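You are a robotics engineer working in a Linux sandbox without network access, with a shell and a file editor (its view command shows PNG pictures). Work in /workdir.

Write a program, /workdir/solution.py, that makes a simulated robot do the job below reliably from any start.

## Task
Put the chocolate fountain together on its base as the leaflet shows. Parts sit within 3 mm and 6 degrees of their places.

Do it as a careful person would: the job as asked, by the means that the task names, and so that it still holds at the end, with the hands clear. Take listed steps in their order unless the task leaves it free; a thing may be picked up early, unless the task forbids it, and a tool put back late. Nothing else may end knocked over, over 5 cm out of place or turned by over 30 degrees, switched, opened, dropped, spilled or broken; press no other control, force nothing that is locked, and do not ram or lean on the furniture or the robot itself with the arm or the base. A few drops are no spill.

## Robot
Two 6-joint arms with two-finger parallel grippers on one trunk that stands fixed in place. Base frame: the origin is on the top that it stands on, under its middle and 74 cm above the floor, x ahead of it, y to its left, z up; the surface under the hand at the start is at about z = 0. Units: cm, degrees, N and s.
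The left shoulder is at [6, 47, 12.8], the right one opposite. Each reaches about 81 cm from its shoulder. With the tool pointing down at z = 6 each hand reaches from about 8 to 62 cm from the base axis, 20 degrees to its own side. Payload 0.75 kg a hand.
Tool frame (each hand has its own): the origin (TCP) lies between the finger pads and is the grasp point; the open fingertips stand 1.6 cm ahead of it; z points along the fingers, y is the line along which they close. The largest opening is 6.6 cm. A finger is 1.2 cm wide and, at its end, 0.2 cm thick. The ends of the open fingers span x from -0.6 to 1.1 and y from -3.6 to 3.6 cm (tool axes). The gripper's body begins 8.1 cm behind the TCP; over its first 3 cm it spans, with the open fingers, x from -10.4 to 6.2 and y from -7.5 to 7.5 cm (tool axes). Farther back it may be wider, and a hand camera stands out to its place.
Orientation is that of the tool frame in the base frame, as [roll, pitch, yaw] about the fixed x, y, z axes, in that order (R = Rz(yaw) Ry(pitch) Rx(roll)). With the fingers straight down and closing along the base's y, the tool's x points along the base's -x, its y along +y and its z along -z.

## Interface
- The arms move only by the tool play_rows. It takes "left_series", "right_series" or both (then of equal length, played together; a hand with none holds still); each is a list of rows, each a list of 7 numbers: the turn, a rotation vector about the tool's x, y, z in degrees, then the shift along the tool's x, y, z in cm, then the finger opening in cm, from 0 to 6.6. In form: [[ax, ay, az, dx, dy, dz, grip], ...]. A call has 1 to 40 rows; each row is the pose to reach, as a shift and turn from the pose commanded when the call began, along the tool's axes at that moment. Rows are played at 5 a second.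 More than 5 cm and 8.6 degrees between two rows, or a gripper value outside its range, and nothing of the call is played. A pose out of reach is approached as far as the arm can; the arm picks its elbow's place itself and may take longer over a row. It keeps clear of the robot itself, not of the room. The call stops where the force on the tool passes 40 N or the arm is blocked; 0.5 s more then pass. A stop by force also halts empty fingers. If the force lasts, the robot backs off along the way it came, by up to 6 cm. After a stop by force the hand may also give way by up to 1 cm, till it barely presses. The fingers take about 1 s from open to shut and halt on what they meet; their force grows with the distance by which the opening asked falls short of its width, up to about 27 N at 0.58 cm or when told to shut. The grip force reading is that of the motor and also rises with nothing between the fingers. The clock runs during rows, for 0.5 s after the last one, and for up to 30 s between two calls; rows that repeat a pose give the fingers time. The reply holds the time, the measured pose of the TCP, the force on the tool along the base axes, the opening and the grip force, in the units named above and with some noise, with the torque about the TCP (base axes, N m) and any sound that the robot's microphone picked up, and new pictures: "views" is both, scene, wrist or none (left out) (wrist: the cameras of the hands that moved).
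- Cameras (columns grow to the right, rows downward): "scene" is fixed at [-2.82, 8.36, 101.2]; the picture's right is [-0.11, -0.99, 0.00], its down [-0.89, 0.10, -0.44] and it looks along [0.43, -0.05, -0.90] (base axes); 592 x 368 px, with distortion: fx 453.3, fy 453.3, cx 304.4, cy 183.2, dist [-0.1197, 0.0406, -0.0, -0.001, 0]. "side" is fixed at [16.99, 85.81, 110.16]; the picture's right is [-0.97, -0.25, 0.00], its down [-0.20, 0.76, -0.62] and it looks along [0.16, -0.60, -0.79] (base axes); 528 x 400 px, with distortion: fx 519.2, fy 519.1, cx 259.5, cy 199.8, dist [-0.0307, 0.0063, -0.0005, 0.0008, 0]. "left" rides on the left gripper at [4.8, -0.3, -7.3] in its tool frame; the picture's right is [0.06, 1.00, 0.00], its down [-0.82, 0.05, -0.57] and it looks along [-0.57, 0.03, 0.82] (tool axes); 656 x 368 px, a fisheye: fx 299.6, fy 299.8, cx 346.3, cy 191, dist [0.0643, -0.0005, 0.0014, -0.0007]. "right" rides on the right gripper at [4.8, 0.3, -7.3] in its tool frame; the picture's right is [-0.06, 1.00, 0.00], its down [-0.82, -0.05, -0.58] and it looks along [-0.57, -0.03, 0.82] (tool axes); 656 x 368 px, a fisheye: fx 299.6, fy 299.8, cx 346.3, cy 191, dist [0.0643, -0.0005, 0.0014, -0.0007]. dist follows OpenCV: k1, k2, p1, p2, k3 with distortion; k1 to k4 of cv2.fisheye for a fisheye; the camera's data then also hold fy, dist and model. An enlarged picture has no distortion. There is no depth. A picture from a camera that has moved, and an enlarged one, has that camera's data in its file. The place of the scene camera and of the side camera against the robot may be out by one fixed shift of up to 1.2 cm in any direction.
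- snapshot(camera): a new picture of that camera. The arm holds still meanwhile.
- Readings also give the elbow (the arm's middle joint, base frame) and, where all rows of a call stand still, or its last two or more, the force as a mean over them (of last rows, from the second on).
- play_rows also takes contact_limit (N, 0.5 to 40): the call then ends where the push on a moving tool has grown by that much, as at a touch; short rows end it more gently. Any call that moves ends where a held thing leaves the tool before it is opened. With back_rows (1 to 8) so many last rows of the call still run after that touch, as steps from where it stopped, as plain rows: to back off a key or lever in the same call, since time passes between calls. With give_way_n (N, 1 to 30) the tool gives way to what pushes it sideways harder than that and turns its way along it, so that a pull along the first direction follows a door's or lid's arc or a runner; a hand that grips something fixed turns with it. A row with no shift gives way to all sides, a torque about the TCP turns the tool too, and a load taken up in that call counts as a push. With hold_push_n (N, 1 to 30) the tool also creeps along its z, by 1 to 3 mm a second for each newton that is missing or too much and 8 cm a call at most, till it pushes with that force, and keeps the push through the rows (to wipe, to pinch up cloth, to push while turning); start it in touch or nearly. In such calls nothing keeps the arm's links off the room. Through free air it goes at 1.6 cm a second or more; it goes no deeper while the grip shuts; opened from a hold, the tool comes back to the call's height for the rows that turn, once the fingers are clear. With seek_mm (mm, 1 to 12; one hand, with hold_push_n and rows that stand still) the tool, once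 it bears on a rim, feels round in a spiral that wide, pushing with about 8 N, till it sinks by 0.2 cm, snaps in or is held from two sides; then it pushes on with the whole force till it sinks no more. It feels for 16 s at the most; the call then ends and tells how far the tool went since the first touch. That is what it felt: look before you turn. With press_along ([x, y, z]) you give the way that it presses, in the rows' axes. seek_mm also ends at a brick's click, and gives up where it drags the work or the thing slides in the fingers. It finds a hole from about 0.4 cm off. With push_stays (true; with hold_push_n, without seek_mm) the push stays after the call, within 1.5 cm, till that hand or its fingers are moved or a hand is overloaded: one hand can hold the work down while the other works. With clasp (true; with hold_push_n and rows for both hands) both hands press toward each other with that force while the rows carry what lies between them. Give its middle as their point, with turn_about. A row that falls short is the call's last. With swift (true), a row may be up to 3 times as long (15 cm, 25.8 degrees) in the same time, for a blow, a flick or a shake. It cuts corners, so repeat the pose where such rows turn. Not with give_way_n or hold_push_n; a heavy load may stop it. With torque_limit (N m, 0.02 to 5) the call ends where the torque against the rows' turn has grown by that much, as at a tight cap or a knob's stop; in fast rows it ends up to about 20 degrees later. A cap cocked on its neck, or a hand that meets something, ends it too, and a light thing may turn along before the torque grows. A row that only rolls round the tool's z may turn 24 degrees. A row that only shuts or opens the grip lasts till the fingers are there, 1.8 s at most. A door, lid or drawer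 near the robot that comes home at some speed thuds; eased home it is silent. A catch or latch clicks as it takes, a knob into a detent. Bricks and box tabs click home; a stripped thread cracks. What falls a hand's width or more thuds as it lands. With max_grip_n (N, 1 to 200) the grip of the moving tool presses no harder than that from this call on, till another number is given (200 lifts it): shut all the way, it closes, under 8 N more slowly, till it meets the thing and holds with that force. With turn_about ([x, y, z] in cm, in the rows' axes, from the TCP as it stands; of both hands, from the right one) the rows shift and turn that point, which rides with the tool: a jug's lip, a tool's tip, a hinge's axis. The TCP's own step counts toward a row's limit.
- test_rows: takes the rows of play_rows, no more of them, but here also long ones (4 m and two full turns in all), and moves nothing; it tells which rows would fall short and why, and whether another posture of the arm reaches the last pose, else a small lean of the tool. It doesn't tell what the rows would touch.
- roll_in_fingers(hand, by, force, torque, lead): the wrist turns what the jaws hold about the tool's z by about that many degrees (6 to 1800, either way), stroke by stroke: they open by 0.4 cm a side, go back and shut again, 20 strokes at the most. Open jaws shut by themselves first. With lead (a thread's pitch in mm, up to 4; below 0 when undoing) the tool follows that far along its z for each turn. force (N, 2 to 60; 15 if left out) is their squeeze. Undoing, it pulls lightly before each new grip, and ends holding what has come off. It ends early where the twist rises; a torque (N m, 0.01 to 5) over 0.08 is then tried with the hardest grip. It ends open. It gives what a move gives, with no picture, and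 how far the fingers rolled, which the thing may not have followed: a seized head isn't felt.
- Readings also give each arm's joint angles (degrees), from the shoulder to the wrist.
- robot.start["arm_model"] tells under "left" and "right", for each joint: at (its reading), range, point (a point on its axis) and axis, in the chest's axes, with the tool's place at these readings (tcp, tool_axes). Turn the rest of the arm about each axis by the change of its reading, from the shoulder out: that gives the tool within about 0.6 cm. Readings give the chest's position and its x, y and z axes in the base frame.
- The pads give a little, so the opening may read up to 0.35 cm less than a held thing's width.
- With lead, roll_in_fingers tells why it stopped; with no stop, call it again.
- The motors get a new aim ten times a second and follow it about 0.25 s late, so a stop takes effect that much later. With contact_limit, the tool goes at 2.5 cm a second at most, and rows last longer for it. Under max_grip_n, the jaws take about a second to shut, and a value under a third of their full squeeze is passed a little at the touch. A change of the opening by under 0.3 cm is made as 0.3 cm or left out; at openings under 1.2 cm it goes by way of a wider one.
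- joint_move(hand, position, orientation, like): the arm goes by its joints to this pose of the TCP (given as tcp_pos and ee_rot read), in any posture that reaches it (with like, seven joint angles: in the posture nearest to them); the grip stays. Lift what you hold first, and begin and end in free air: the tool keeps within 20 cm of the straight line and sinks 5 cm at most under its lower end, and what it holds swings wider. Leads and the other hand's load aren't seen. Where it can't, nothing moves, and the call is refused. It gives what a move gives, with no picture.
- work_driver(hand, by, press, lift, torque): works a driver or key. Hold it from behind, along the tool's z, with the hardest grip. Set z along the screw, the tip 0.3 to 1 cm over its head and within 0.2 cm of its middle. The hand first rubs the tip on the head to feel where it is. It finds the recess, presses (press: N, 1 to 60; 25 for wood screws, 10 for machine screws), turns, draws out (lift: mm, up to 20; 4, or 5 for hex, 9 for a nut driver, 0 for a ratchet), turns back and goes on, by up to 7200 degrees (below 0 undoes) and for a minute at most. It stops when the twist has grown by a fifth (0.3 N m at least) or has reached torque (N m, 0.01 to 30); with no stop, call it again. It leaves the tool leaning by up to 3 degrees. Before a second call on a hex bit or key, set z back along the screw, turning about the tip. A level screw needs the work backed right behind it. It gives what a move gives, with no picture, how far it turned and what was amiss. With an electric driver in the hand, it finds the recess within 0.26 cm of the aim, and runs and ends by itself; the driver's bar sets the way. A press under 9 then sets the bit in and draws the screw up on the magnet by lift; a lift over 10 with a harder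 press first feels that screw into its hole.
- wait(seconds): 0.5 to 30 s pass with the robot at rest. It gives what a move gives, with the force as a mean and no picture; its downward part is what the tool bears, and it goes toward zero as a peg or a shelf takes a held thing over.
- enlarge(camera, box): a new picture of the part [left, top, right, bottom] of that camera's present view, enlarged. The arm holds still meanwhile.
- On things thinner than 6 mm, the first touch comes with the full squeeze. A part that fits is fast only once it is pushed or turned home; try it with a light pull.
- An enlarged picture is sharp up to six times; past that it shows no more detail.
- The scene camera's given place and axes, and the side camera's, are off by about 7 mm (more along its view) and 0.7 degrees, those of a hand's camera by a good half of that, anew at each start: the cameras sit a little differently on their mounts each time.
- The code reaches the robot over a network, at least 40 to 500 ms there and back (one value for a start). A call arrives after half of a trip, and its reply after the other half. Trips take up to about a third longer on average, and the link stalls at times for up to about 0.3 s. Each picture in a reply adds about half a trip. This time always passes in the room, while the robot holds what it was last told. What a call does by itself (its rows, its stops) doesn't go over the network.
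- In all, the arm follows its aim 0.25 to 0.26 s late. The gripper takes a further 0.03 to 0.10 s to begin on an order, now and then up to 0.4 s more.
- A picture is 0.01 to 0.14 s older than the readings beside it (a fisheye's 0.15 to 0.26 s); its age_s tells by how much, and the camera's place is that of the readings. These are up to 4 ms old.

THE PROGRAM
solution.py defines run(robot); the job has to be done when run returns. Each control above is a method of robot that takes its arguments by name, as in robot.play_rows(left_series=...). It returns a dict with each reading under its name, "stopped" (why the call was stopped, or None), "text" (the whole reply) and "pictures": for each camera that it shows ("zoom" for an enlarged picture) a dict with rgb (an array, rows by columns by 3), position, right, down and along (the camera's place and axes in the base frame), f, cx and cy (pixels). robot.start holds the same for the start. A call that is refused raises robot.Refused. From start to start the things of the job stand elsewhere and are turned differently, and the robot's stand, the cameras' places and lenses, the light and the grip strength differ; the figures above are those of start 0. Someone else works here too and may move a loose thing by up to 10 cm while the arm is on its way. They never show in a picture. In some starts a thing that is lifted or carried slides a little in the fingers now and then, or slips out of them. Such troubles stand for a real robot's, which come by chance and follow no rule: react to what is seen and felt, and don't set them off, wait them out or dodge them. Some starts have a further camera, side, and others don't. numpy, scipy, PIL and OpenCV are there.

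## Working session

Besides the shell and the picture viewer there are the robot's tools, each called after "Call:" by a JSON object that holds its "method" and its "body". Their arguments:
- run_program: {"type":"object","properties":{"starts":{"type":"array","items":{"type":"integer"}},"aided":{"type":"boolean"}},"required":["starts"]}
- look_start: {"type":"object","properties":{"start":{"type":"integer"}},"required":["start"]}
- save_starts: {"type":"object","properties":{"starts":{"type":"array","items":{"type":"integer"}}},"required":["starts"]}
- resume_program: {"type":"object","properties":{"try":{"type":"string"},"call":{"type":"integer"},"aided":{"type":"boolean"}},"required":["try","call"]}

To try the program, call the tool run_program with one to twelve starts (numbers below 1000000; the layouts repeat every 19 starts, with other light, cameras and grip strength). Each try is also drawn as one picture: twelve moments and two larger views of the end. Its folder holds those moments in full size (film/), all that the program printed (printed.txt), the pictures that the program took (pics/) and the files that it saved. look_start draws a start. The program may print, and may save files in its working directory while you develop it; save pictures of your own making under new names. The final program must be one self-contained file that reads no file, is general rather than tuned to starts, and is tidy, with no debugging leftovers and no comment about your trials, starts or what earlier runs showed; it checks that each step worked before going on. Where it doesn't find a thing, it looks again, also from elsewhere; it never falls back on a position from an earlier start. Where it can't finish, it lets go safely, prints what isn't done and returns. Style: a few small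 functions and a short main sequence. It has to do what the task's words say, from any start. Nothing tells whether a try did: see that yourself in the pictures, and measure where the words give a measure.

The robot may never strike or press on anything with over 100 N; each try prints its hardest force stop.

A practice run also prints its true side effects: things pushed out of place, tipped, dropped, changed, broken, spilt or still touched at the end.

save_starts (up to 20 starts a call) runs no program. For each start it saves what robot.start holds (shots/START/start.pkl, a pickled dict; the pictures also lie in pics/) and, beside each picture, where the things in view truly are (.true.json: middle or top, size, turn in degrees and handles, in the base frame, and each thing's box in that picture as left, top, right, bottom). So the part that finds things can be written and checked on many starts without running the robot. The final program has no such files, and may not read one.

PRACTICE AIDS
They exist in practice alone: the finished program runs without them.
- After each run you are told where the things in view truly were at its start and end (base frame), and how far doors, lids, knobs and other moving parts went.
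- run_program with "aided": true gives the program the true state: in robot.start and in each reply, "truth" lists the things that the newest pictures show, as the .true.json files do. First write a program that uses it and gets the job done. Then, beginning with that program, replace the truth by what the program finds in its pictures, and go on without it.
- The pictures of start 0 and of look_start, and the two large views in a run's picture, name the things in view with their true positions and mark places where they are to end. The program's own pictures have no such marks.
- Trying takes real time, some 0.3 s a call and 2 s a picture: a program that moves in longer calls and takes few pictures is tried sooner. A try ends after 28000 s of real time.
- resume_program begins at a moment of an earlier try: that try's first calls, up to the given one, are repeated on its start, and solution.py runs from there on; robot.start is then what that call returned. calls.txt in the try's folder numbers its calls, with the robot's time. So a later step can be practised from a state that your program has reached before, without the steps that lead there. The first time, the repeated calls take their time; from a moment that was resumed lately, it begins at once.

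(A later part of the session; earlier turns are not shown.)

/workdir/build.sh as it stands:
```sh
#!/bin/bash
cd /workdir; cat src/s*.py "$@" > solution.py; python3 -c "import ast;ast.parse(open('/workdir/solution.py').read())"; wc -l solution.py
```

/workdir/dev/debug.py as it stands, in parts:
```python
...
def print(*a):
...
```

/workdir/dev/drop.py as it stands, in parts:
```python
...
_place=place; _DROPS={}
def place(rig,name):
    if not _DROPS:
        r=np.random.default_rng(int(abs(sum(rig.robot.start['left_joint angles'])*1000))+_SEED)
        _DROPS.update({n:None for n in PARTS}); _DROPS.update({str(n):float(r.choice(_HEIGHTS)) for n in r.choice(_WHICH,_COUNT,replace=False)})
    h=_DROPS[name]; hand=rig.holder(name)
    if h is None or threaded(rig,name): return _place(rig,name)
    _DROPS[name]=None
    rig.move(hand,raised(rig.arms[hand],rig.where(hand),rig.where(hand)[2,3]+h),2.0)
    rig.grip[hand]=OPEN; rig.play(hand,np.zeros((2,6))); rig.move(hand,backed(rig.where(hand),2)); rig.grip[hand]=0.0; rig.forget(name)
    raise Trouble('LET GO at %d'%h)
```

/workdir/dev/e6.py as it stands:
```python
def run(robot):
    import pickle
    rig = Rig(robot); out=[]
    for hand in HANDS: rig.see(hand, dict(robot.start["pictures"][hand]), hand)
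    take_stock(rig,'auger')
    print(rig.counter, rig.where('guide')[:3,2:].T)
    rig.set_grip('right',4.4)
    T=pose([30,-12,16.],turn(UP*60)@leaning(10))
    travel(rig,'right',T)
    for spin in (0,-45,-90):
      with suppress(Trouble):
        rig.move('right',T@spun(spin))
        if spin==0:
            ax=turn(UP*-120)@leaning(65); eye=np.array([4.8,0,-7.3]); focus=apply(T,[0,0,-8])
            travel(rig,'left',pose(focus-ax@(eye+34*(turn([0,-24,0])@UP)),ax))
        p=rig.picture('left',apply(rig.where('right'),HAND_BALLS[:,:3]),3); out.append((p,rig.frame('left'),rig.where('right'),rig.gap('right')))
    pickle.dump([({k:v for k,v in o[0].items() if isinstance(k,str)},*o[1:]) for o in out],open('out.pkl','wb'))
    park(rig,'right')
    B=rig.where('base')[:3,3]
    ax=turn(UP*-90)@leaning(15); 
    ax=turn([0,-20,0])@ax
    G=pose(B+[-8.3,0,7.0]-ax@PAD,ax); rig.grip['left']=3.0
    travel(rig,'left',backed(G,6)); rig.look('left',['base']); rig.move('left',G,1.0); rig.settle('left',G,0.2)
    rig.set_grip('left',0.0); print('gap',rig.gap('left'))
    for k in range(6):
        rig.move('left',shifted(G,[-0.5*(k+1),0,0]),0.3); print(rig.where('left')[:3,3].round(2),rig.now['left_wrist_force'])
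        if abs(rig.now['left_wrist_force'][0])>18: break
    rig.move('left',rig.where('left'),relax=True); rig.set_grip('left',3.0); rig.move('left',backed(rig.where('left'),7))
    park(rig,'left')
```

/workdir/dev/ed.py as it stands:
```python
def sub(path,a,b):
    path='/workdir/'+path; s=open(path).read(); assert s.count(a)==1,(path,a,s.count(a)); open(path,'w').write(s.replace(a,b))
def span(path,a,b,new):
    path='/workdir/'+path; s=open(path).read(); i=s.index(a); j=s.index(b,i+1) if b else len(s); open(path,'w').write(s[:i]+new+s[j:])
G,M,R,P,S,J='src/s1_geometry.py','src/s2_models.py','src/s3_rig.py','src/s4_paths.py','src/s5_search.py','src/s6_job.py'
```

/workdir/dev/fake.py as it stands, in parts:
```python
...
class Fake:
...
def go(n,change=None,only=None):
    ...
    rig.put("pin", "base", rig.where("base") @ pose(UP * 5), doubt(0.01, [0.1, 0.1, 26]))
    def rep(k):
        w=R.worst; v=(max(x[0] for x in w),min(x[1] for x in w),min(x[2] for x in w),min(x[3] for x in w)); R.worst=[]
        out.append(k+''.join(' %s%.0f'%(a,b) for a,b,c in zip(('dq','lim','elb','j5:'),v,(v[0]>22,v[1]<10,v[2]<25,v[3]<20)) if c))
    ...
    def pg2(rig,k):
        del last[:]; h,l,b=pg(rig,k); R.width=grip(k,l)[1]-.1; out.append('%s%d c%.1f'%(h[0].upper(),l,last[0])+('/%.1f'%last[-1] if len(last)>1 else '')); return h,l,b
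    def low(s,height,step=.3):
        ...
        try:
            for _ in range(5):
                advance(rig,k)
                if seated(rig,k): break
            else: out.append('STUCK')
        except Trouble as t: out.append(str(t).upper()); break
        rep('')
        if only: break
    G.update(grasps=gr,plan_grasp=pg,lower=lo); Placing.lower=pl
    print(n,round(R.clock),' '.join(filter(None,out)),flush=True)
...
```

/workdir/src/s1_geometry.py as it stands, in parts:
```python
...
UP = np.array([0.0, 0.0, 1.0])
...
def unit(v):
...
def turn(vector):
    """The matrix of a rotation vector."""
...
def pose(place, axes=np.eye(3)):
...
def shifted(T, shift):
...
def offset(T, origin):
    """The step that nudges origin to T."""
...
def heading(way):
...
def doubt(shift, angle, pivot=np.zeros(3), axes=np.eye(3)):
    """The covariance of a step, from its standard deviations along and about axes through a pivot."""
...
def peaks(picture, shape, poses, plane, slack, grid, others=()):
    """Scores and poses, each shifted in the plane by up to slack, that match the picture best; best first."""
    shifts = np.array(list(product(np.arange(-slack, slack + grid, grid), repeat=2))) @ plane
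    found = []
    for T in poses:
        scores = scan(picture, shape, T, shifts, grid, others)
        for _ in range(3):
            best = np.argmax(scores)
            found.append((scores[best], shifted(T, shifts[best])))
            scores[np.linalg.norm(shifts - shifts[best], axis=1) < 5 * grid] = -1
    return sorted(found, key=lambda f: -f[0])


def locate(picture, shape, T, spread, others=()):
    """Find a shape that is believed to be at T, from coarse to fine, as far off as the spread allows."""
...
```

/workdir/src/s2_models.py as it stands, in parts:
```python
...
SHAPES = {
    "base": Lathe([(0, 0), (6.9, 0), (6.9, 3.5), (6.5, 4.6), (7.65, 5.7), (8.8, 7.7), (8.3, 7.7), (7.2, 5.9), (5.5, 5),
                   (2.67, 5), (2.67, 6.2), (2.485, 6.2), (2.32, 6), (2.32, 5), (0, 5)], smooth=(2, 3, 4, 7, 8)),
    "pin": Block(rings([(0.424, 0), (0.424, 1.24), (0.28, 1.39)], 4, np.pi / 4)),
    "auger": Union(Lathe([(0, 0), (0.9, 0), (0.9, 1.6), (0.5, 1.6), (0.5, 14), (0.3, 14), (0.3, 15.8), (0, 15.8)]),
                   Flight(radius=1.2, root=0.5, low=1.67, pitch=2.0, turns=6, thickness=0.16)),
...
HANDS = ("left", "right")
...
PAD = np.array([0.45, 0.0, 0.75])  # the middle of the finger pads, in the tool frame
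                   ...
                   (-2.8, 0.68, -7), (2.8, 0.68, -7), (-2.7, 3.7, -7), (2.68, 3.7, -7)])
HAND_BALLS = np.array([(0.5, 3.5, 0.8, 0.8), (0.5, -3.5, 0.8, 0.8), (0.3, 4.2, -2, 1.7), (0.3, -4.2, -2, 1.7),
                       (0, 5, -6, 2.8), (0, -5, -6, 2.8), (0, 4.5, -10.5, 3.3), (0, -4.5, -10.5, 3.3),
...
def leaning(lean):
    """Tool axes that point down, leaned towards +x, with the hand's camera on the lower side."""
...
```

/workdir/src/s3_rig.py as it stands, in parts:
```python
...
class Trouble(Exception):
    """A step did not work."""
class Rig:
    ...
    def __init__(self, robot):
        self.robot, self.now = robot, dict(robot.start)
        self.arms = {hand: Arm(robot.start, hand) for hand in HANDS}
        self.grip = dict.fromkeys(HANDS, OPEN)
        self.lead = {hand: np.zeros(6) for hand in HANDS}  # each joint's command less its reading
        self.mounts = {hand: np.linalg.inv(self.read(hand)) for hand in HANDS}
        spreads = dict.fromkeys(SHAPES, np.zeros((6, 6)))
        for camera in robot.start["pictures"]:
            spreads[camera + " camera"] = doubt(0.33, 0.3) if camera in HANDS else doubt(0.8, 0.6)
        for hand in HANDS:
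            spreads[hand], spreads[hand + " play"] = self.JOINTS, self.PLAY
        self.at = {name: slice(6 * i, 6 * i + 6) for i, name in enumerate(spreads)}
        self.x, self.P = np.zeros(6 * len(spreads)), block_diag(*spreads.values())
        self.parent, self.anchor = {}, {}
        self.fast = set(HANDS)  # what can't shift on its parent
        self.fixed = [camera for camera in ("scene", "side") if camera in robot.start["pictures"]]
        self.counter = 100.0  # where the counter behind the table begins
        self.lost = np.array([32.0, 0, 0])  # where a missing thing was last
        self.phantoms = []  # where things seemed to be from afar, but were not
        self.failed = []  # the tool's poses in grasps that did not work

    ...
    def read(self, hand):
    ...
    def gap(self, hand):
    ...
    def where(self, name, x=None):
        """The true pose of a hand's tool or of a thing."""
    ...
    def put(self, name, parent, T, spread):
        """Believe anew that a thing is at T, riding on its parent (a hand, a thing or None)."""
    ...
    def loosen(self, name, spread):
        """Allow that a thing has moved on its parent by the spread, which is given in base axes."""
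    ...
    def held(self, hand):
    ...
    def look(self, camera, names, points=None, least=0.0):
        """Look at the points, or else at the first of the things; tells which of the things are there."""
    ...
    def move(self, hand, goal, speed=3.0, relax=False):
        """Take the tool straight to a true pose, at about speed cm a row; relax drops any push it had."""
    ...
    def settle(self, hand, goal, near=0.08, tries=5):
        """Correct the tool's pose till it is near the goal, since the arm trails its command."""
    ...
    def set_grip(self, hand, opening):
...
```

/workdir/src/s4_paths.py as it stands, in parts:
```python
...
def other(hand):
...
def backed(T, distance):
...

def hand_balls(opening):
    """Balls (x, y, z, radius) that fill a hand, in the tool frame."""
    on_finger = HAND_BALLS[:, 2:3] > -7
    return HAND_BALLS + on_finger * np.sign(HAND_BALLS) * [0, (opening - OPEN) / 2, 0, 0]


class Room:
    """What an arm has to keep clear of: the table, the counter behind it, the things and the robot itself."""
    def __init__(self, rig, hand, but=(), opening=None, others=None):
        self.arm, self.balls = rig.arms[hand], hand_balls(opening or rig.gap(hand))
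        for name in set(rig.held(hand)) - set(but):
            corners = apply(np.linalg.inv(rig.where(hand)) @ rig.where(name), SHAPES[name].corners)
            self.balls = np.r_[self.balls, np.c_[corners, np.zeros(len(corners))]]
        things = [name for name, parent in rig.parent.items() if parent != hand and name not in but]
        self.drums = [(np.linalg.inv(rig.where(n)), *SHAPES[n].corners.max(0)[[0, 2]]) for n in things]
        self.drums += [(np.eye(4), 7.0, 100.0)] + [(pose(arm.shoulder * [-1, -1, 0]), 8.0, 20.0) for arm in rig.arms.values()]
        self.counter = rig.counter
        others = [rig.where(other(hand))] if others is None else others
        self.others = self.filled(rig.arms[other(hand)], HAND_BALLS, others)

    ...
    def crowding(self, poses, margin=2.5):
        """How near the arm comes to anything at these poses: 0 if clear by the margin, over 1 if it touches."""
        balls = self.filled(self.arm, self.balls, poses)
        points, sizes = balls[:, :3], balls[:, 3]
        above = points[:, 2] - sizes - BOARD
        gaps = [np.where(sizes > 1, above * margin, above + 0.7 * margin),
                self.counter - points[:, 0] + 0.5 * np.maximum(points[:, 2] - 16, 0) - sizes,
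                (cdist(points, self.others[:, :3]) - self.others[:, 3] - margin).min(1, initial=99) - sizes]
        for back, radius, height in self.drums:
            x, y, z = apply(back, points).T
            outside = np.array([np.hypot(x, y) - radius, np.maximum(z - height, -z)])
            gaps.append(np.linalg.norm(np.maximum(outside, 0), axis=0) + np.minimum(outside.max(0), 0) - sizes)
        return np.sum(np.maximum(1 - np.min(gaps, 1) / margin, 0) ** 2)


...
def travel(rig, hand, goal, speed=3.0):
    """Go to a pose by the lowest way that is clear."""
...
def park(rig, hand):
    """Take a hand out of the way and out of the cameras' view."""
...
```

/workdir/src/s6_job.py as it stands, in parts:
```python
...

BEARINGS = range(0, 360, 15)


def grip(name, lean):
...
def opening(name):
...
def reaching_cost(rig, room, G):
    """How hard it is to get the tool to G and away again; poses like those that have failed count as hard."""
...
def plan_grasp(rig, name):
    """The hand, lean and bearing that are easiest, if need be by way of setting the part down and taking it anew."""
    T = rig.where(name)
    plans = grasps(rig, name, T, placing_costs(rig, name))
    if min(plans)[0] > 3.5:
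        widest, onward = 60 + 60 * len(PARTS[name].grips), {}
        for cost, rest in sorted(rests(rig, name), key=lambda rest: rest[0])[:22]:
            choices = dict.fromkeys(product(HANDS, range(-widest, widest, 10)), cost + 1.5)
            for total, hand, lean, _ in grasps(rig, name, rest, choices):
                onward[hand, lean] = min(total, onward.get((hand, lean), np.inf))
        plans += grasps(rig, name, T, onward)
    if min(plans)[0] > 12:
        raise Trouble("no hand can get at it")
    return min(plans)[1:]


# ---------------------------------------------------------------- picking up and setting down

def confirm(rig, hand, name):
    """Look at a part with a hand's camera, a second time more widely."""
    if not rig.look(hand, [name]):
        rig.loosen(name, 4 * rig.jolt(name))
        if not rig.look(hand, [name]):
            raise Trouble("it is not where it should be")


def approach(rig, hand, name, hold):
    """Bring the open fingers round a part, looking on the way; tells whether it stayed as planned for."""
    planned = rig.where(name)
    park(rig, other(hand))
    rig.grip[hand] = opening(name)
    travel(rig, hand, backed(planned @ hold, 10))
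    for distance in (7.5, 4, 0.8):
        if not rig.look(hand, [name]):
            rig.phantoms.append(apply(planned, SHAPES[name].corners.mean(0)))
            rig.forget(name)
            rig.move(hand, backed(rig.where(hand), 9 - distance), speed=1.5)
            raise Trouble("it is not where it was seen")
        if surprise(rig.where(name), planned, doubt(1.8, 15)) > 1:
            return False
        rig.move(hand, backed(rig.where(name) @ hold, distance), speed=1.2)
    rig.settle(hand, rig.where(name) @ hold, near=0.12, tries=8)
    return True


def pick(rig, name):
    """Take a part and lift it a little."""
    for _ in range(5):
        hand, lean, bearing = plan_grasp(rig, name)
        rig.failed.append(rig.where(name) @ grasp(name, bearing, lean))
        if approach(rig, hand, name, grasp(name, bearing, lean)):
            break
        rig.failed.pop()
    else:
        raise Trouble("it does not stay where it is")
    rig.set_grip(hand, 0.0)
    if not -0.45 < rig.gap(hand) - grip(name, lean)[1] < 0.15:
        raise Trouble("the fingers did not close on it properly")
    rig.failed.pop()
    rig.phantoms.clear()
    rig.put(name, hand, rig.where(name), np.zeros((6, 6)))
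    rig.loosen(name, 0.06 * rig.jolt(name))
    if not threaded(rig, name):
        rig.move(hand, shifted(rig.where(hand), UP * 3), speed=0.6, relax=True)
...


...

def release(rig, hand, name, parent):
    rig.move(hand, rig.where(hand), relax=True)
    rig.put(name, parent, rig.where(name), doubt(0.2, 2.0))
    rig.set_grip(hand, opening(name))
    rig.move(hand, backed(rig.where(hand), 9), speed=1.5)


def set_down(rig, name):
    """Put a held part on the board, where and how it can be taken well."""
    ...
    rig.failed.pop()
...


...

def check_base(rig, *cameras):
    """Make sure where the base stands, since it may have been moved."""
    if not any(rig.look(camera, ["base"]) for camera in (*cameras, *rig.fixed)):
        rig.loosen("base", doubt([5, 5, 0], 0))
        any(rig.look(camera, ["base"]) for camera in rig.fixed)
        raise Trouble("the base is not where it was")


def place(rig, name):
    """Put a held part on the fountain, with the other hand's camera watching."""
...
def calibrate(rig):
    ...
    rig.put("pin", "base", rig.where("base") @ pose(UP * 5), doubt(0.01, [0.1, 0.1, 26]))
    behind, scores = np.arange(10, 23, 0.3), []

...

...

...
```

View /workdir/view/c5_f.png

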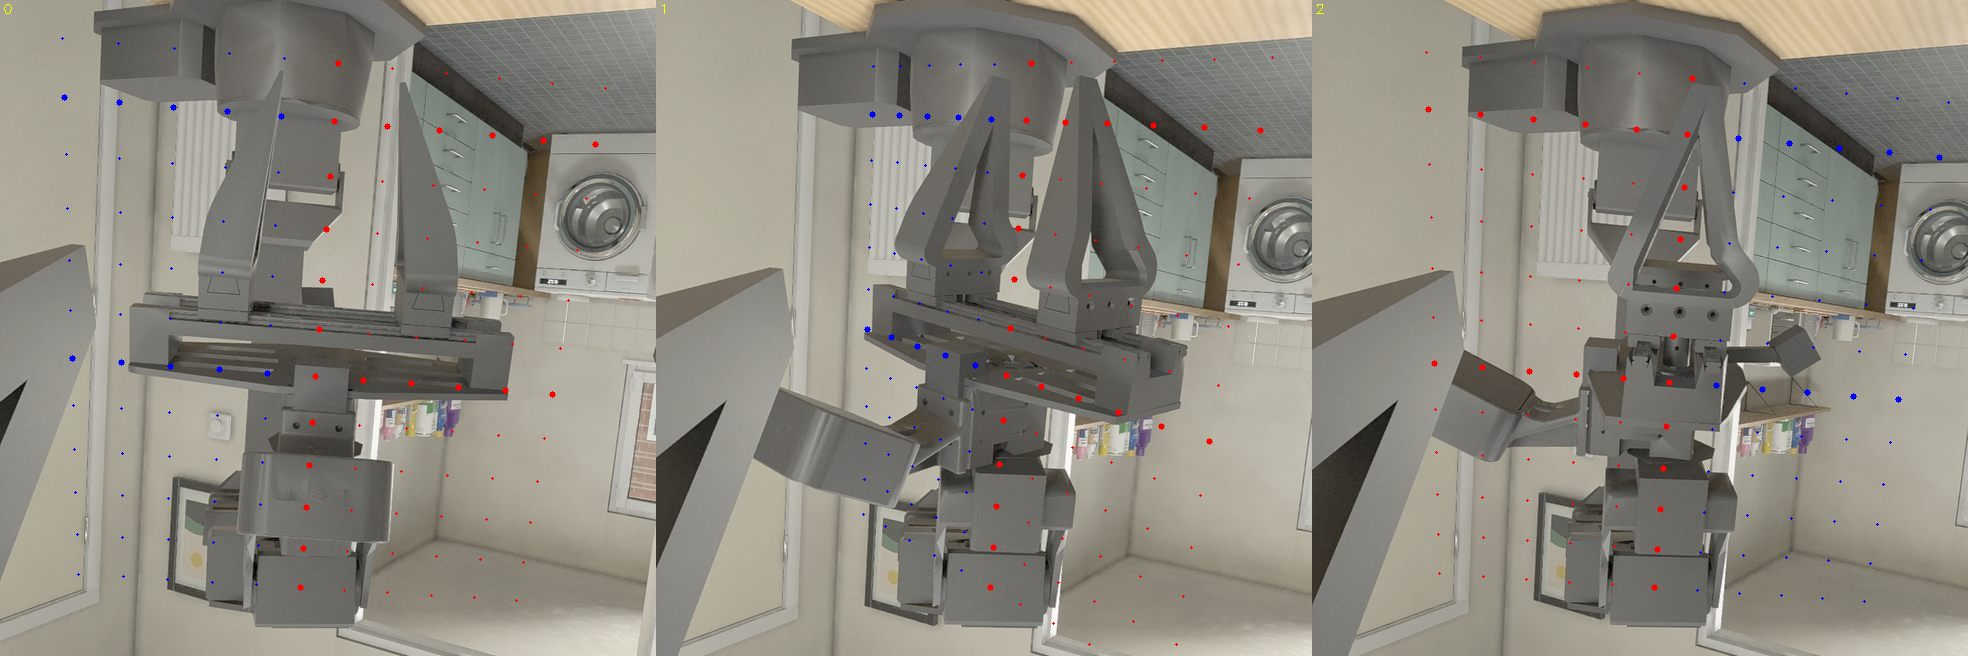

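```bash
cd /workdir/dev; python3 - <<'E'
from ed import *
span(M,"HAND_BALLS =","WRIST,",'''HAND_BALLS = np.array([(x, side * y, z, radius) for side in (1, -1) for x, y, z, radius in (
    (0.5, 3.5, 0.8, 0.8), (0.3, 4.1, -2, 1.5), (1.4, 4.6, -5.7, 1.6), (-1.4, 4.6, -5.7, 1.6),
    (0, 6, -9.4, 2.6), (0, 2.3, -9.6, 2.8), (5.1, 0.2, -8, 1.4), (-8, 0.6, -11.6, 3), (0, 0.5, -14, 3.4), (0, 0.5, -19, 3.8))])
''')
sub(R,"        self.counter = 100.0  # where the counter behind the table begins\n",'''        self.counter = 100.0  # where the counter behind the table begins
        self.posts = [(pose(0), 6.0, 100.0)] + [(pose(arm.shoulder * [1, 1, 0]), 8.0, 20.0) for arm in self.arms.values()]
        self.slid = np.zeros(3)  # how far the robot has moved the base
''')
sub(P,"def hand_balls(",'''def drums(rig, but):
    """The pose, radius and height of a drum round each post and each known thing."""
    return rig.posts + [(rig.where(name), *SHAPES[name].corners.max(0)[[0, 2]]) for name in rig.parent if name not in but]


def hand_balls(''')
span(P,"        things = [name for name, parent in rig.parent.items() if parent != hand","        self.counter","        self.drums = [(np.linalg.inv(T), *size) for T, *size in drums(rig, [*but, *rig.held(hand)])]\n")
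sub(P,"        self.counter = rig.counter\n        others =","        self.counter, others = rig.counter,")
sub(P,"self.counter - points[:, 0] + 0.5 * np.maximum(points[:, 2] - 16, 0) - sizes,","self.counter + np.interp(points[:, 2], (7, 10, 16, 56), (1.2, 0, 0, 20)) - points[:, 0] - sizes,")
sub(J,'''    """The hand, lean and bearing that are easiest, if need be by way of setting the part down and taking it anew."""''','''    """The easiest grasp, if need be by way of setting the part down and taking it anew."""''')
sub(J,'''    if min(plans)[0] > 12:
        raise Trouble("no hand can get at it")
    return min(plans)[1:]
''','''    return min(plans)


# ---------------------------------------------------------------- moving the base

def check_base(rig, *cameras):
    """Make sure where the base stands, since it may have been moved."""
    if not any(rig.look(camera, ["base"]) for camera in (*cameras, *rig.fixed)):
        rig.loosen("base", doubt([5, 5, 0], 0))
        any(rig.look(camera, ["base"]) for camera in rig.fixed)
        raise Trouble("the base is not where it was")


def slide_base(rig, shift):
    """Draw the base along the board by the bowl's rim."""
    def on_rim(spin):
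        axes = turn(UP * heading(-shift)) @ leaning(25) @ turn(UP * spin)
        return pose(rig.where("base")[:3, 3] + 8.2 * unit(shift) + 7.1 * UP - axes @ PAD, axes)

    def cost(choice):
        room, G = Room(rig, choice[0], fountain(rig), RIM_OPENING, others=[]), on_rim(choice[1])
        return reaching_cost(rig, room, G) + reaching_cost(rig, room, shifted(G, shift))

    hand, spin = min(product(HANDS, (90, -90)), key=cost)
    park(rig, other(hand))
    rig.grip[hand] = RIM_OPENING
    travel(rig, hand, backed(on_rim(spin), 9))
    for distance in (4, 0):
        check_base(rig, hand)
        rig.settle(hand, backed(on_rim(spin), distance), near=0.2)
    rig.set_grip(hand, 0.0)
    start = rig.where(hand)
    if rig.gap(hand) > 0.2:
        with suppress(Trouble):
            rig.move(hand, shifted(start, shift), speed=0.4)
    moved = offset(rig.where(hand), start)[:3] * [1, 1, 0]
    rig.slid += moved
    rig.anchor["base"] = shifted(rig.anchor["base"], moved)
    rig.loosen("base", doubt([0.8, 0.8, 0], 0))
    let_go(rig, hand, RIM_OPENING)
    check_base(rig, hand)


def make_room(rig, name):
    """Slide the base away from a part that it bars, if there is a free way; tells whether it did."""
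    base, part = rig.where("base")[:3, 3], rig.where(name)[:3, 3]
    shifts = [np.array([0, y, 0]) - rig.slid for y in (-14, -10, 10, 14)]
    shifts = [shift for shift in shifts if np.linalg.norm(base + shift - part) > np.linalg.norm(base - part) + 2
              and all(np.linalg.norm(base + u * shift - T[:3, 3]) > 7.5 + radius
                      for T, radius, _ in drums(rig, fountain(rig)) for u in (0.3, 0.6, 1))]
    if not shifts or np.linalg.norm(base - part) > 20:
        return False
    slide_base(rig, max(shifts, key=lambda shift: np.linalg.norm(base + shift - part)))
    return True
''')
span(J,'''def check_base(rig, *cameras):
    """Make sure where the base stands, since it may have been moved."""
    if not any(rig.look(camera, ["base"]) for camera in (*cameras, *rig.fixed)):
        rig.loosen("base", doubt([5, 5, 0], 0))
        any(rig.look(camera, ["base"]) for camera in rig.fixed)
        raise Trouble("the base is not where it was")


def place''',"def place(","")
sub(J,'''        hand, lean, bearing = plan_grasp(rig, name)
''','''        cost, hand, lean, bearing = plan_grasp(rig, name)
        if cost > 7 and make_room(rig, name):
            continue
        if cost > 12:
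            raise Trouble("no hand can get at it")
''')
span(J,"def release(","def set_down(",'''def let_go(rig, hand, opening):
    """Ease off any push, open the fingers and draw the hand back."""
    rig.move(hand, rig.where(hand), relax=True)
    rig.set_grip(hand, opening)
    rig.move(hand, backed(rig.where(hand), 9), speed=1.5)


def release(rig, hand, name, parent):
    rig.put(name, parent, rig.where(name), doubt(0.2, 2.0))
    let_go(rig, hand, opening(name))


''')
sub(J,'''            rig.set_grip(hand, opening(name))
            rig.move(hand, backed(rig.where(hand), 7), speed=1.5, relax=True)
''','''            let_go(rig, hand, opening(name))
''')
sub(J,"BEARINGS = range(0, 360, 15)\n","BEARINGS = range(0, 360, 15)\nRIM_OPENING = 2.6\n")
sub(J,'''    behind, scores =''','''    rig.posts.append((pose(rig.where("auger")[:3, 3]), 0.5, 1.4))  # the peg that the auger stands on
    behind, scores =''')
sub(J,'''    for hand in HANDS:
        with suppress(Trouble):
            park(rig, hand)
    print(''','''    for _ in range(3):
        with suppress(Trouble):
            if np.linalg.norm(rig.slid) > 2:
                slide_base(rig, -rig.slid)
    for hand in HANDS:
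        with suppress(Trouble):
            park(rig, hand)
    print(''')
s=open('fake.py').read()
s=s.replace("h,l,b=pg(rig,k);","c,h,l,b=pg(rig,k);").replace("return h,l,b","return c,h,l,b")
s=s.replace("    def rep(k):","    rig.posts.append((pose(rig.where('auger')[:3,3]),.5,1.4))\n    def rep(k):")
s=s.replace("    G.update(grasps=gr,plan_grasp=pg","    if rig.slid.any(): out.append('slid%s'%rig.slid.round(1)); slide_base(rig,-rig.slid); rep('back')\n    G.update(grasps=gr,plan_grasp=pg")
open('fake.py','w').write(s)
E
(python3 fake.py 10 0 5 9 7 > /tmp/f1.txt 2>&1 &  python3 fake.py 11 13 18 1 16 > /tmp/f2.txt 2>&1; wait); cat /tmp/f1.txt /tmp/f2.txt
```

```text
10 437 |aug L20 c0.2 |tub L55 c1.1 |lar L35 c0.7 |med R45 c1.1 |sma R45 c1.0 |gui L60 c36.6/38.9 L45 c2.4 |cro R25 c0.3 slid[  0. -14.   0.] back
0 383 |aug L20 c0.2 |tub R55 c2.0 |lar L35 c0.4 |med R45 c1.3 |sma R50 c0.9 |gui L30 c0.3 |cro L25 c0.2
5 389 |aug L20 c0.2 |tub L45 c0.5 |lar L35 c0.4 |med R45 c1.3 |sma R50 c0.9 |gui L45 c2.3  j5:18 |cro L25 c0.3
9 385 |aug L20 c0.2 |tub R60 c1.7 |lar L35 c0.4 |med R45 c1.0 |sma R45 c0.8 |gui L30 c0.3 |cro L30 c0.3
7 392 |aug L20 c0.2 |tub R60 c1.9 |lar L35 c0.4 |med R45 c1.3 |sma R45 c1.1 |gui L40 c0.4 |cro L25 c0.3
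18.53824782371521
11 397 |aug L20 c0.2 |tub L45 c0.5 |lar L35 c1.7  dq22 |med R35 c0.5 |sma R40 c0.5 |gui L45 c1.0 |cro R40 c0.4
13 390 |aug L20 c0.2 |tub R50 c0.6 |lar L35 c0.4 |med R35 c0.5 |sma R40 c0.5 |gui L30 c1.1  j5:19 |cro R40 c0.5
18 391 |aug L20 c0.2 |tub R45 c1.2 |lar L35 c0.4 |med R40 c0.8 |sma R45 c0.5 |gui L30 c2.2 |cro R45 c0.6
1 395 |aug L20 c0.2 |tub L40 c1.2 |lar L35 c0.4 |med R45 c1.1 |sma R45 c0.7 |gui L25 c0.3 |cro L25 c0.3
16 390 |aug L20 c0.2 |tub R60 c1.2 |lar L35 c0.4 |med R45 c1.2 |sma R45 c0.9 |gui L25 c0.3 |cro R50 c1.0
17.82119917869568
```

```bash
cd /workdir; ./build.sh dev/debug.py
```

```text
1480 solution.py
```

Call:
{"method": "run_program", "body": {"starts": [10,29,9,11,5,18], "aided": true}}

```text
start 10: the program ran to its end; ended at 890 s after 692 calls; force stops 0; side effects: none; picture: runs/016_start10/film.png
truly, at the start (base frame, cm): chocolate fountain base middle [37.5, 7.7, 4.9], turned -90.0 degrees; fountain auger middle [42.6, 22.7, 8.9], turned -90.0 degrees; fountain tube middle [44.0, -13.4, 8.5], turned -53.0 degrees; large fountain tier middle [28.0, 38.8, 2.6], turned -114.0 degrees; medium fountain tier middle [29.6, -22.9, 2.6], turned -73.0 degrees; small fountain tier middle [41.5, -27.0, 2.6], turned -90.0 degrees; auger guide middle [50.7, 8.5, 1.4], turned -81.0 degrees; fountain crown middle [21.7, -6.6, 2.3], turned -124.0 degrees; blue parts board middle [36.5, 7.7, 1.2], turned -90.0 degrees; fountain leaflet middle [64.6, 23.5, 28.6], turned -85.0 degrees; waffle iron cord middle [68.0, -27.0, 16.9]; waffle iron plug middle [69.0, -32.3, 24.3], turned 180.0 degrees; waffle iron lid middle [72.0, -9.9, 24.2], turned to -0.0 degrees (shut 0.0, open 100.0); waffle iron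 middle [72.0, -11.6, 18.9], turned 180.0 degrees
truly, at the end (base frame, cm): chocolate fountain base middle [35.6, 5.7, 4.9], turned -88.0 degrees; fountain auger middle [35.6, 5.7, 13.9], turned -88.0 degrees; fountain tube middle [35.6, 5.7, 13.5], turned -34.0 degrees; large fountain tier middle [35.6, 5.6, 11.7], turned -112.0 degrees; medium fountain tier middle [35.7, 5.7, 14.9], turned -25.0 degrees; small fountain tier middle [35.6, 5.7, 18.1], turned -15.0 degrees; auger guide middle [35.6, 5.7, 21.3], turned -97.0 degrees; fountain crown middle [35.7, 5.7, 21.4], turned -125.0 degrees
truly, parts that move: waffle iron lid turns from 0 (shut) to 100 (open) degrees: -0 at the start, -0 to -0 on the way, -0 at the end; top baking drawer slides from 0 (shut) to 392 (open) mm: 0 at the start, 0 to 0 on the way, 0 at the end; waffle iron dial turns from 0 (shut) to 90 (open) degrees: 0 at the start, 0 to 0 on the way, 0 at the end; second baking drawer slides from 0 (shut) to 392 (open) mm: 0 at the start, 0 to 0 on the way, 0 at the end
74 Trouble with the auger: it is not where it was seen.
389 Trouble with the medium: it slipped out of the fingers.
solution.py:499: RuntimeWarning: invalid value encountered in arccos
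  fold = np.arccos(min((length ** 2 + FOREARM ** 2 - UPPER_ARM ** 2) / (2 * length * FOREARM), 1))
692 The fountain is assembled.
692 calls 692 pics 341 cpu 207 clock 890.1

start 29: the program ran to its end; ended at 788 s after 547 calls; force stops 0; side effects: none; picture: runs/016_start29/film.png
truly, at the start (base frame, cm): chocolate fountain base middle [37.5, 7.7, 4.9], turned -90.0 degrees; fountain auger middle [42.6, 22.7, 8.9], turned -90.0 degrees; fountain tube middle [44.0, -13.4, 8.5], turned -53.0 degrees; large fountain tier middle [28.0, 38.8, 2.6], turned -114.0 degrees; medium fountain tier middle [29.6, -22.9, 2.6], turned -73.0 degrees; small fountain tier middle [41.5, -27.0, 2.6], turned -90.0 degrees; auger guide middle [50.7, 8.5, 1.4], turned -81.0 degrees; fountain crown middle [21.7, -6.6, 2.3], turned -124.0 degrees; blue parts board middle [36.5, 7.7, 1.2], turned -90.0 degrees; fountain leaflet middle [64.6, 23.5, 28.6], turned -85.0 degrees; waffle iron cord middle [68.0, -27.0, 16.9]; waffle iron plug middle [69.0, -32.3, 24.3], turned 180.0 degrees; waffle iron lid middle [72.0, -9.9, 24.2], turned to -0.0 degrees (shut 0.0, open 100.0); waffle iron middle [72.0, -11.6, 18.9], turned 180.0 degrees
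truly, at the end (base frame, cm): chocolate fountain base middle [35.6, 5.8, 4.9], turned -87.0 degrees; fountain auger middle [35.7, 5.7, 13.9], turned -87.0 degrees; fountain tube middle [35.7, 5.7, 13.5], turned -36.0 degrees; large fountain tier middle [35.7, 5.7, 11.7], turned -109.0 degrees; medium fountain tier middle [35.7, 5.7, 14.9], turned -32.0 degrees; small fountain tier middle [35.7, 5.7, 18.1], turned -13.0 degrees; auger guide middle [35.7, 5.7, 21.3], turned -105.0 degrees; fountain crown middle [35.6, 5.7, 21.4], turned -123.0 degrees
truly, parts that move: waffle iron lid turns from 0 (shut) to 100 (open) degrees: -0 at the start, -0 to -0 on the way, -0 at the end; waffle iron dial turns from 0 (shut) to 90 (open) degrees: 0 at the start, 0 to 0 on the way, 0 at the end; top baking drawer slides from 0 (shut) to 392 (open) mm: 0 at the start, 0 to 0 on the way, 0 at the end
solution.py:499: RuntimeWarning: invalid value encountered in arccos
  fold = np.arccos(min((length ** 2 + FOREARM ** 2 - UPPER_ARM ** 2) / (2 * length * FOREARM), 1))
547 The fountain is assembled.
547 calls 547 pics 217 cpu 156 clock 788.1

start 9: the program ran to its end; ended at 869 s after 529 calls; force stops 0; side effects: none; picture: runs/016_start9/film.png
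truly, at the start (base frame, cm): chocolate fountain base middle [40.2, 5.5, 4.9], turned -176.0 degrees; fountain auger middle [41.9, 23.8, 8.9], turned -90.0 degrees; fountain tube middle [46.1, -8.4, 8.5], turned 115.0 degrees; large fountain tier middle [33.5, 43.6, 2.6], turned 8.0 degrees; medium fountain tier middle [30.5, -19.2, 2.6], turned -90.0 degrees; small fountain tier middle [44.7, -18.1, 2.6], turned -161.0 degrees; auger guide middle [35.9, 18.2, 1.9], turned 125.0 degrees; fountain crown middle [25.0, -8.0, 2.8], turned 107.0 degrees; blue parts board middle [36.0, 8.8, 1.2], turned -90.0 degrees; fountain leaflet middle [67.3, 18.9, 28.6], turned -87.0 degrees; waffle iron cord middle [68.0, -27.0, 16.9]; waffle iron lid middle [72.0, -9.9, 24.2], turned to -0.0 degrees (shut 0.0, open 100.0); waffle iron middle [72.0, -11.6, 18.9], turned 180.0 degrees; waffle iron plug middle [69.0, -32.3, 24.3], turned 180.0 degrees; soups book middle [59.7, -26.4, -4.2], turned 0.0 degrees
truly, at the end (base frame, cm): chocolate fountain base middle [40.2, 5.5, 4.9], turned -176.0 degrees; fountain auger middle [40.2, 5.5, 13.9], turned -89.0 degrees; fountain tube middle [40.2, 5.5, 13.5], turned 110.0 degrees; large fountain tier middle [40.2, 5.5, 11.7], turned -39.0 degrees; medium fountain tier middle [40.3, 5.4, 14.9], turned -43.0 degrees; small fountain tier middle [40.2, 5.4, 18.1], turned -101.0 degrees; auger guide middle [40.2, 5.5, 21.3], turned 161.0 degrees; fountain crown middle [40.3, 5.5, 21.4], turned 152.0 degrees
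truly, parts that move: waffle iron lid turns from 0 (shut) to 100 (open) degrees: -0 at the start, -0 to -0 on the way, -0 at the end; waffle iron dial turns from 0 (shut) to 90 (open) degrees: 0 at the start, 0 to 0 on the way, 0 at the end; top baking drawer slides from 0 (shut) to 392 (open) mm: 0 at the start, 0 to 0 on the way, 0 at the end
279 Trouble with the medium: it slipped out of the fingers.
529 The fountain is assembled.
529 calls 529 pics 229 cpu 131 clock 869.2

start 11: the program ran to its end; ended at 780 s after 513 calls; force stops 0; side effects: none; picture: runs/016_start11/film.png
truly, at the start (base frame, cm): chocolate fountain base middle [29.6, 6.0, 4.9], turned -79.0 degrees; fountain auger middle [37.8, 20.5, 8.9], turned -91.0 degrees; fountain tube middle [33.9, -10.6, 8.5], turned -118.0 degrees; large fountain tier middle [19.0, 33.9, 2.6], turned -167.0 degrees; medium fountain tier middle [25.6, -28.1, 2.6], turned -96.0 degrees; small fountain tier middle [42.7, -32.2, 2.3], turned -59.0 degrees; auger guide middle [46.0, 25.3, 1.4], turned -75.0 degrees; fountain crown middle [26.0, -9.4, 2.8], turned -91.0 degrees; blue parts board middle [31.6, 5.5, 1.2], turned -91.0 degrees; fountain leaflet middle [61.9, 16.2, 28.6], turned -89.0 degrees; waffle iron lid middle [67.0, -14.9, 24.2], turned to -0.0 degrees (shut 0.0, open 100.0); waffle iron middle [67.0, -16.6, 18.9], turned 180.0 degrees; waffle iron cord middle [63.0, -32.0, 16.9]; waffle iron plug middle [64.0, -37.3, 24.3], turned 180.0 degrees; waffle iron dial middle [72.8, -6.3, 18.9], turned to 0.0 degrees (shut 0.0, open 90.0)
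truly, at the end (base frame, cm): chocolate fountain base middle [29.6, 6.0, 4.9], turned -79.0 degrees; fountain auger middle [29.7, 6.0, 13.9], turned -78.0 degrees; fountain tube middle [29.7, 6.0, 13.5], turned -119.0 degrees; large fountain tier middle [29.7, 6.0, 11.7], turned 146.0 degrees; medium fountain tier middle [29.7, 5.9, 14.9], turned -51.0 degrees; small fountain tier middle [29.7, 5.9, 18.1], turned 1.0 degrees; auger guide middle [29.7, 6.0, 21.3], turned -98.0 degrees; fountain crown middle [29.6, 6.0, 21.4], turned -120.0 degrees
truly, parts that move: waffle iron lid turns from 0 (shut) to 100 (open) degrees: -0 at the start, -0 to -0 on the way, -0 at the end; waffle iron dial turns from 0 (shut) to 90 (open) degrees: 0 at the start, 0 to 0 on the way, 0 at the end; top baking drawer slides from 0 (shut) to 392 (open) mm: 0 at the start, 0 to 0 on the way, 0 at the end; second baking drawer slides from 0 (shut) to 392 (open) mm: 0 at the start, 0 to 0 on the way, 0 at the end
513 The fountain is assembled.
513 calls 513 pics 211 cpu 141 clock 779.5

start 5: the program ran to its end; ended at 696 s after 492 calls; force stops 0; side effects: none; picture: runs/016_start5/film.png
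truly, at the start (base frame, cm): chocolate fountain base middle [37.5, 9.0, 4.9], turned -90.0 degrees; fountain auger middle [42.5, 24.0, 8.9], turned -90.0 degrees; fountain tube middle [41.3, -9.3, 8.5], turned 39.0 degrees; large fountain tier middle [23.2, 27.2, 2.5], turned 97.0 degrees; medium fountain tier middle [29.5, -21.5, 2.6], turned -47.0 degrees; small fountain tier middle [47.2, -20.6, 2.6], turned 97.0 degrees; auger guide middle [50.9, 26.1, 1.1], turned -66.0 degrees; fountain crown middle [29.1, -9.7, 2.8], turned -175.0 degrees; blue parts board middle [36.5, 9.0, 1.2], turned -90.0 degrees; fountain leaflet middle [64.5, 22.0, 28.6], turned -95.0 degrees; waffle iron lid middle [72.0, -9.8, 24.2], turned to -0.0 degrees (shut 0.0, open 100.0)
truly, at the end (base frame, cm): chocolate fountain base middle [37.5, 9.0, 4.9], turned -90.0 degrees; fountain auger middle [37.5, 9.0, 13.9], turned -90.0 degrees; fountain tube middle [37.5, 8.9, 13.5], turned 54.0 degrees; large fountain tier middle [37.5, 8.9, 11.7], turned 97.0 degrees; medium fountain tier middle [37.5, 8.9, 14.9], turned -1.0 degrees; small fountain tier middle [37.5, 9.0, 18.1], turned 172.0 degrees; auger guide middle [37.5, 9.0, 21.3], turned -59.0 degrees; fountain crown middle [37.6, 8.9, 21.4], turned -174.0 degrees
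truly, parts that move: waffle iron lid turns from 0 (shut) to 100 (open) degrees: -0 at the start, -0 to -0 on the way, -0 at the end; top baking drawer slides from 0 (shut) to 392 (open) mm: 0 at the start, 0 to 0 on the way, 0 at the end; waffle iron dial turns from 0 (shut) to 90 (open) degrees: 0 at the start, 0 to 0 on the way, 0 at the end; second baking drawer slides from 0 (shut) to 392 (open) mm: 0 at the start, 0 to 0 on the way, 0 at the end
492 The fountain is assembled.
492 calls 492 pics 211 cpu 138 clock 696.1

start 18: the program ran to its end; ended at 248 s after 140 calls; force stops 0; side effects: none; picture: runs/016_start18/film.png
truly, at the start (base frame, cm): chocolate fountain base middle [31.7, 8.1, 4.9], turned -110.0 degrees; fountain auger middle [41.1, 22.5, 8.9], turned -89.0 degrees; fountain tube middle [47.5, 3.2, 8.5], turned 78.0 degrees; large fountain tier middle [44.2, 32.0, 2.6], turned -173.0 degrees; medium fountain tier middle [30.0, -20.6, 2.6], turned -89.0 degrees; small fountain tier middle [46.8, -17.7, 2.6], turned -121.0 degrees; auger guide middle [48.0, 16.1, 1.9], turned 176.0 degrees; fountain crown middle [29.9, -7.6, 2.8], turned -89.0 degrees; blue parts board middle [35.2, 7.4, 1.2], turned -89.0 degrees; fountain leaflet middle [68.0, 21.2, 28.6], turned -91.0 degrees
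truly, at the end (base frame, cm): chocolate fountain base middle [31.7, 8.1, 4.9], turned -110.0 degrees; fountain auger middle [41.1, 22.5, 8.9], turned -89.0 degrees; fountain tube middle [47.5, 3.2, 8.5], turned 78.0 degrees; large fountain tier middle [44.2, 32.0, 2.6], turned -173.0 degrees; medium fountain tier middle [30.0, -20.6, 2.6], turned -89.0 degrees; small fountain tier middle [46.8, -17.7, 2.6], turned -121.0 degrees; auger guide middle [48.0, 16.1, 1.9], turned 176.0 degrees; fountain crown middle [29.9, -7.6, 2.8], turned -89.0 degrees
truly, parts that move: waffle iron lid turns from 0 (shut) to 100 (open) degrees: -0 at the start, -0 to -0 on the way, -0 at the end; waffle iron dial turns from 0 (shut) to 90 (open) degrees: 0 at the start, 0 to 0 on the way, 0 at the end
52 Trouble with the auger: no hand can get at it.
60 Trouble with the auger: no hand can get at it.
68 Trouble with the auger: no hand can get at it.
76 Trouble with the auger: no hand can get at it.
84 Trouble with the auger: no hand can get at it.
92 Trouble with the auger: no hand can get at it.
100 Trouble with the auger: no hand can get at it.
108 Trouble with the auger: no hand can get at it.
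116 Trouble with the auger: no hand can get at it.
124 Trouble with the auger: no hand can get at it.
132 Trouble with the auger: no hand can get at it.
140 Trouble with the auger: no hand can get at it.
140 Not put on: auger, tube, large, medium, small, guide, crown
140 calls 140 pics 132 cpu 124 clock 106.7
```

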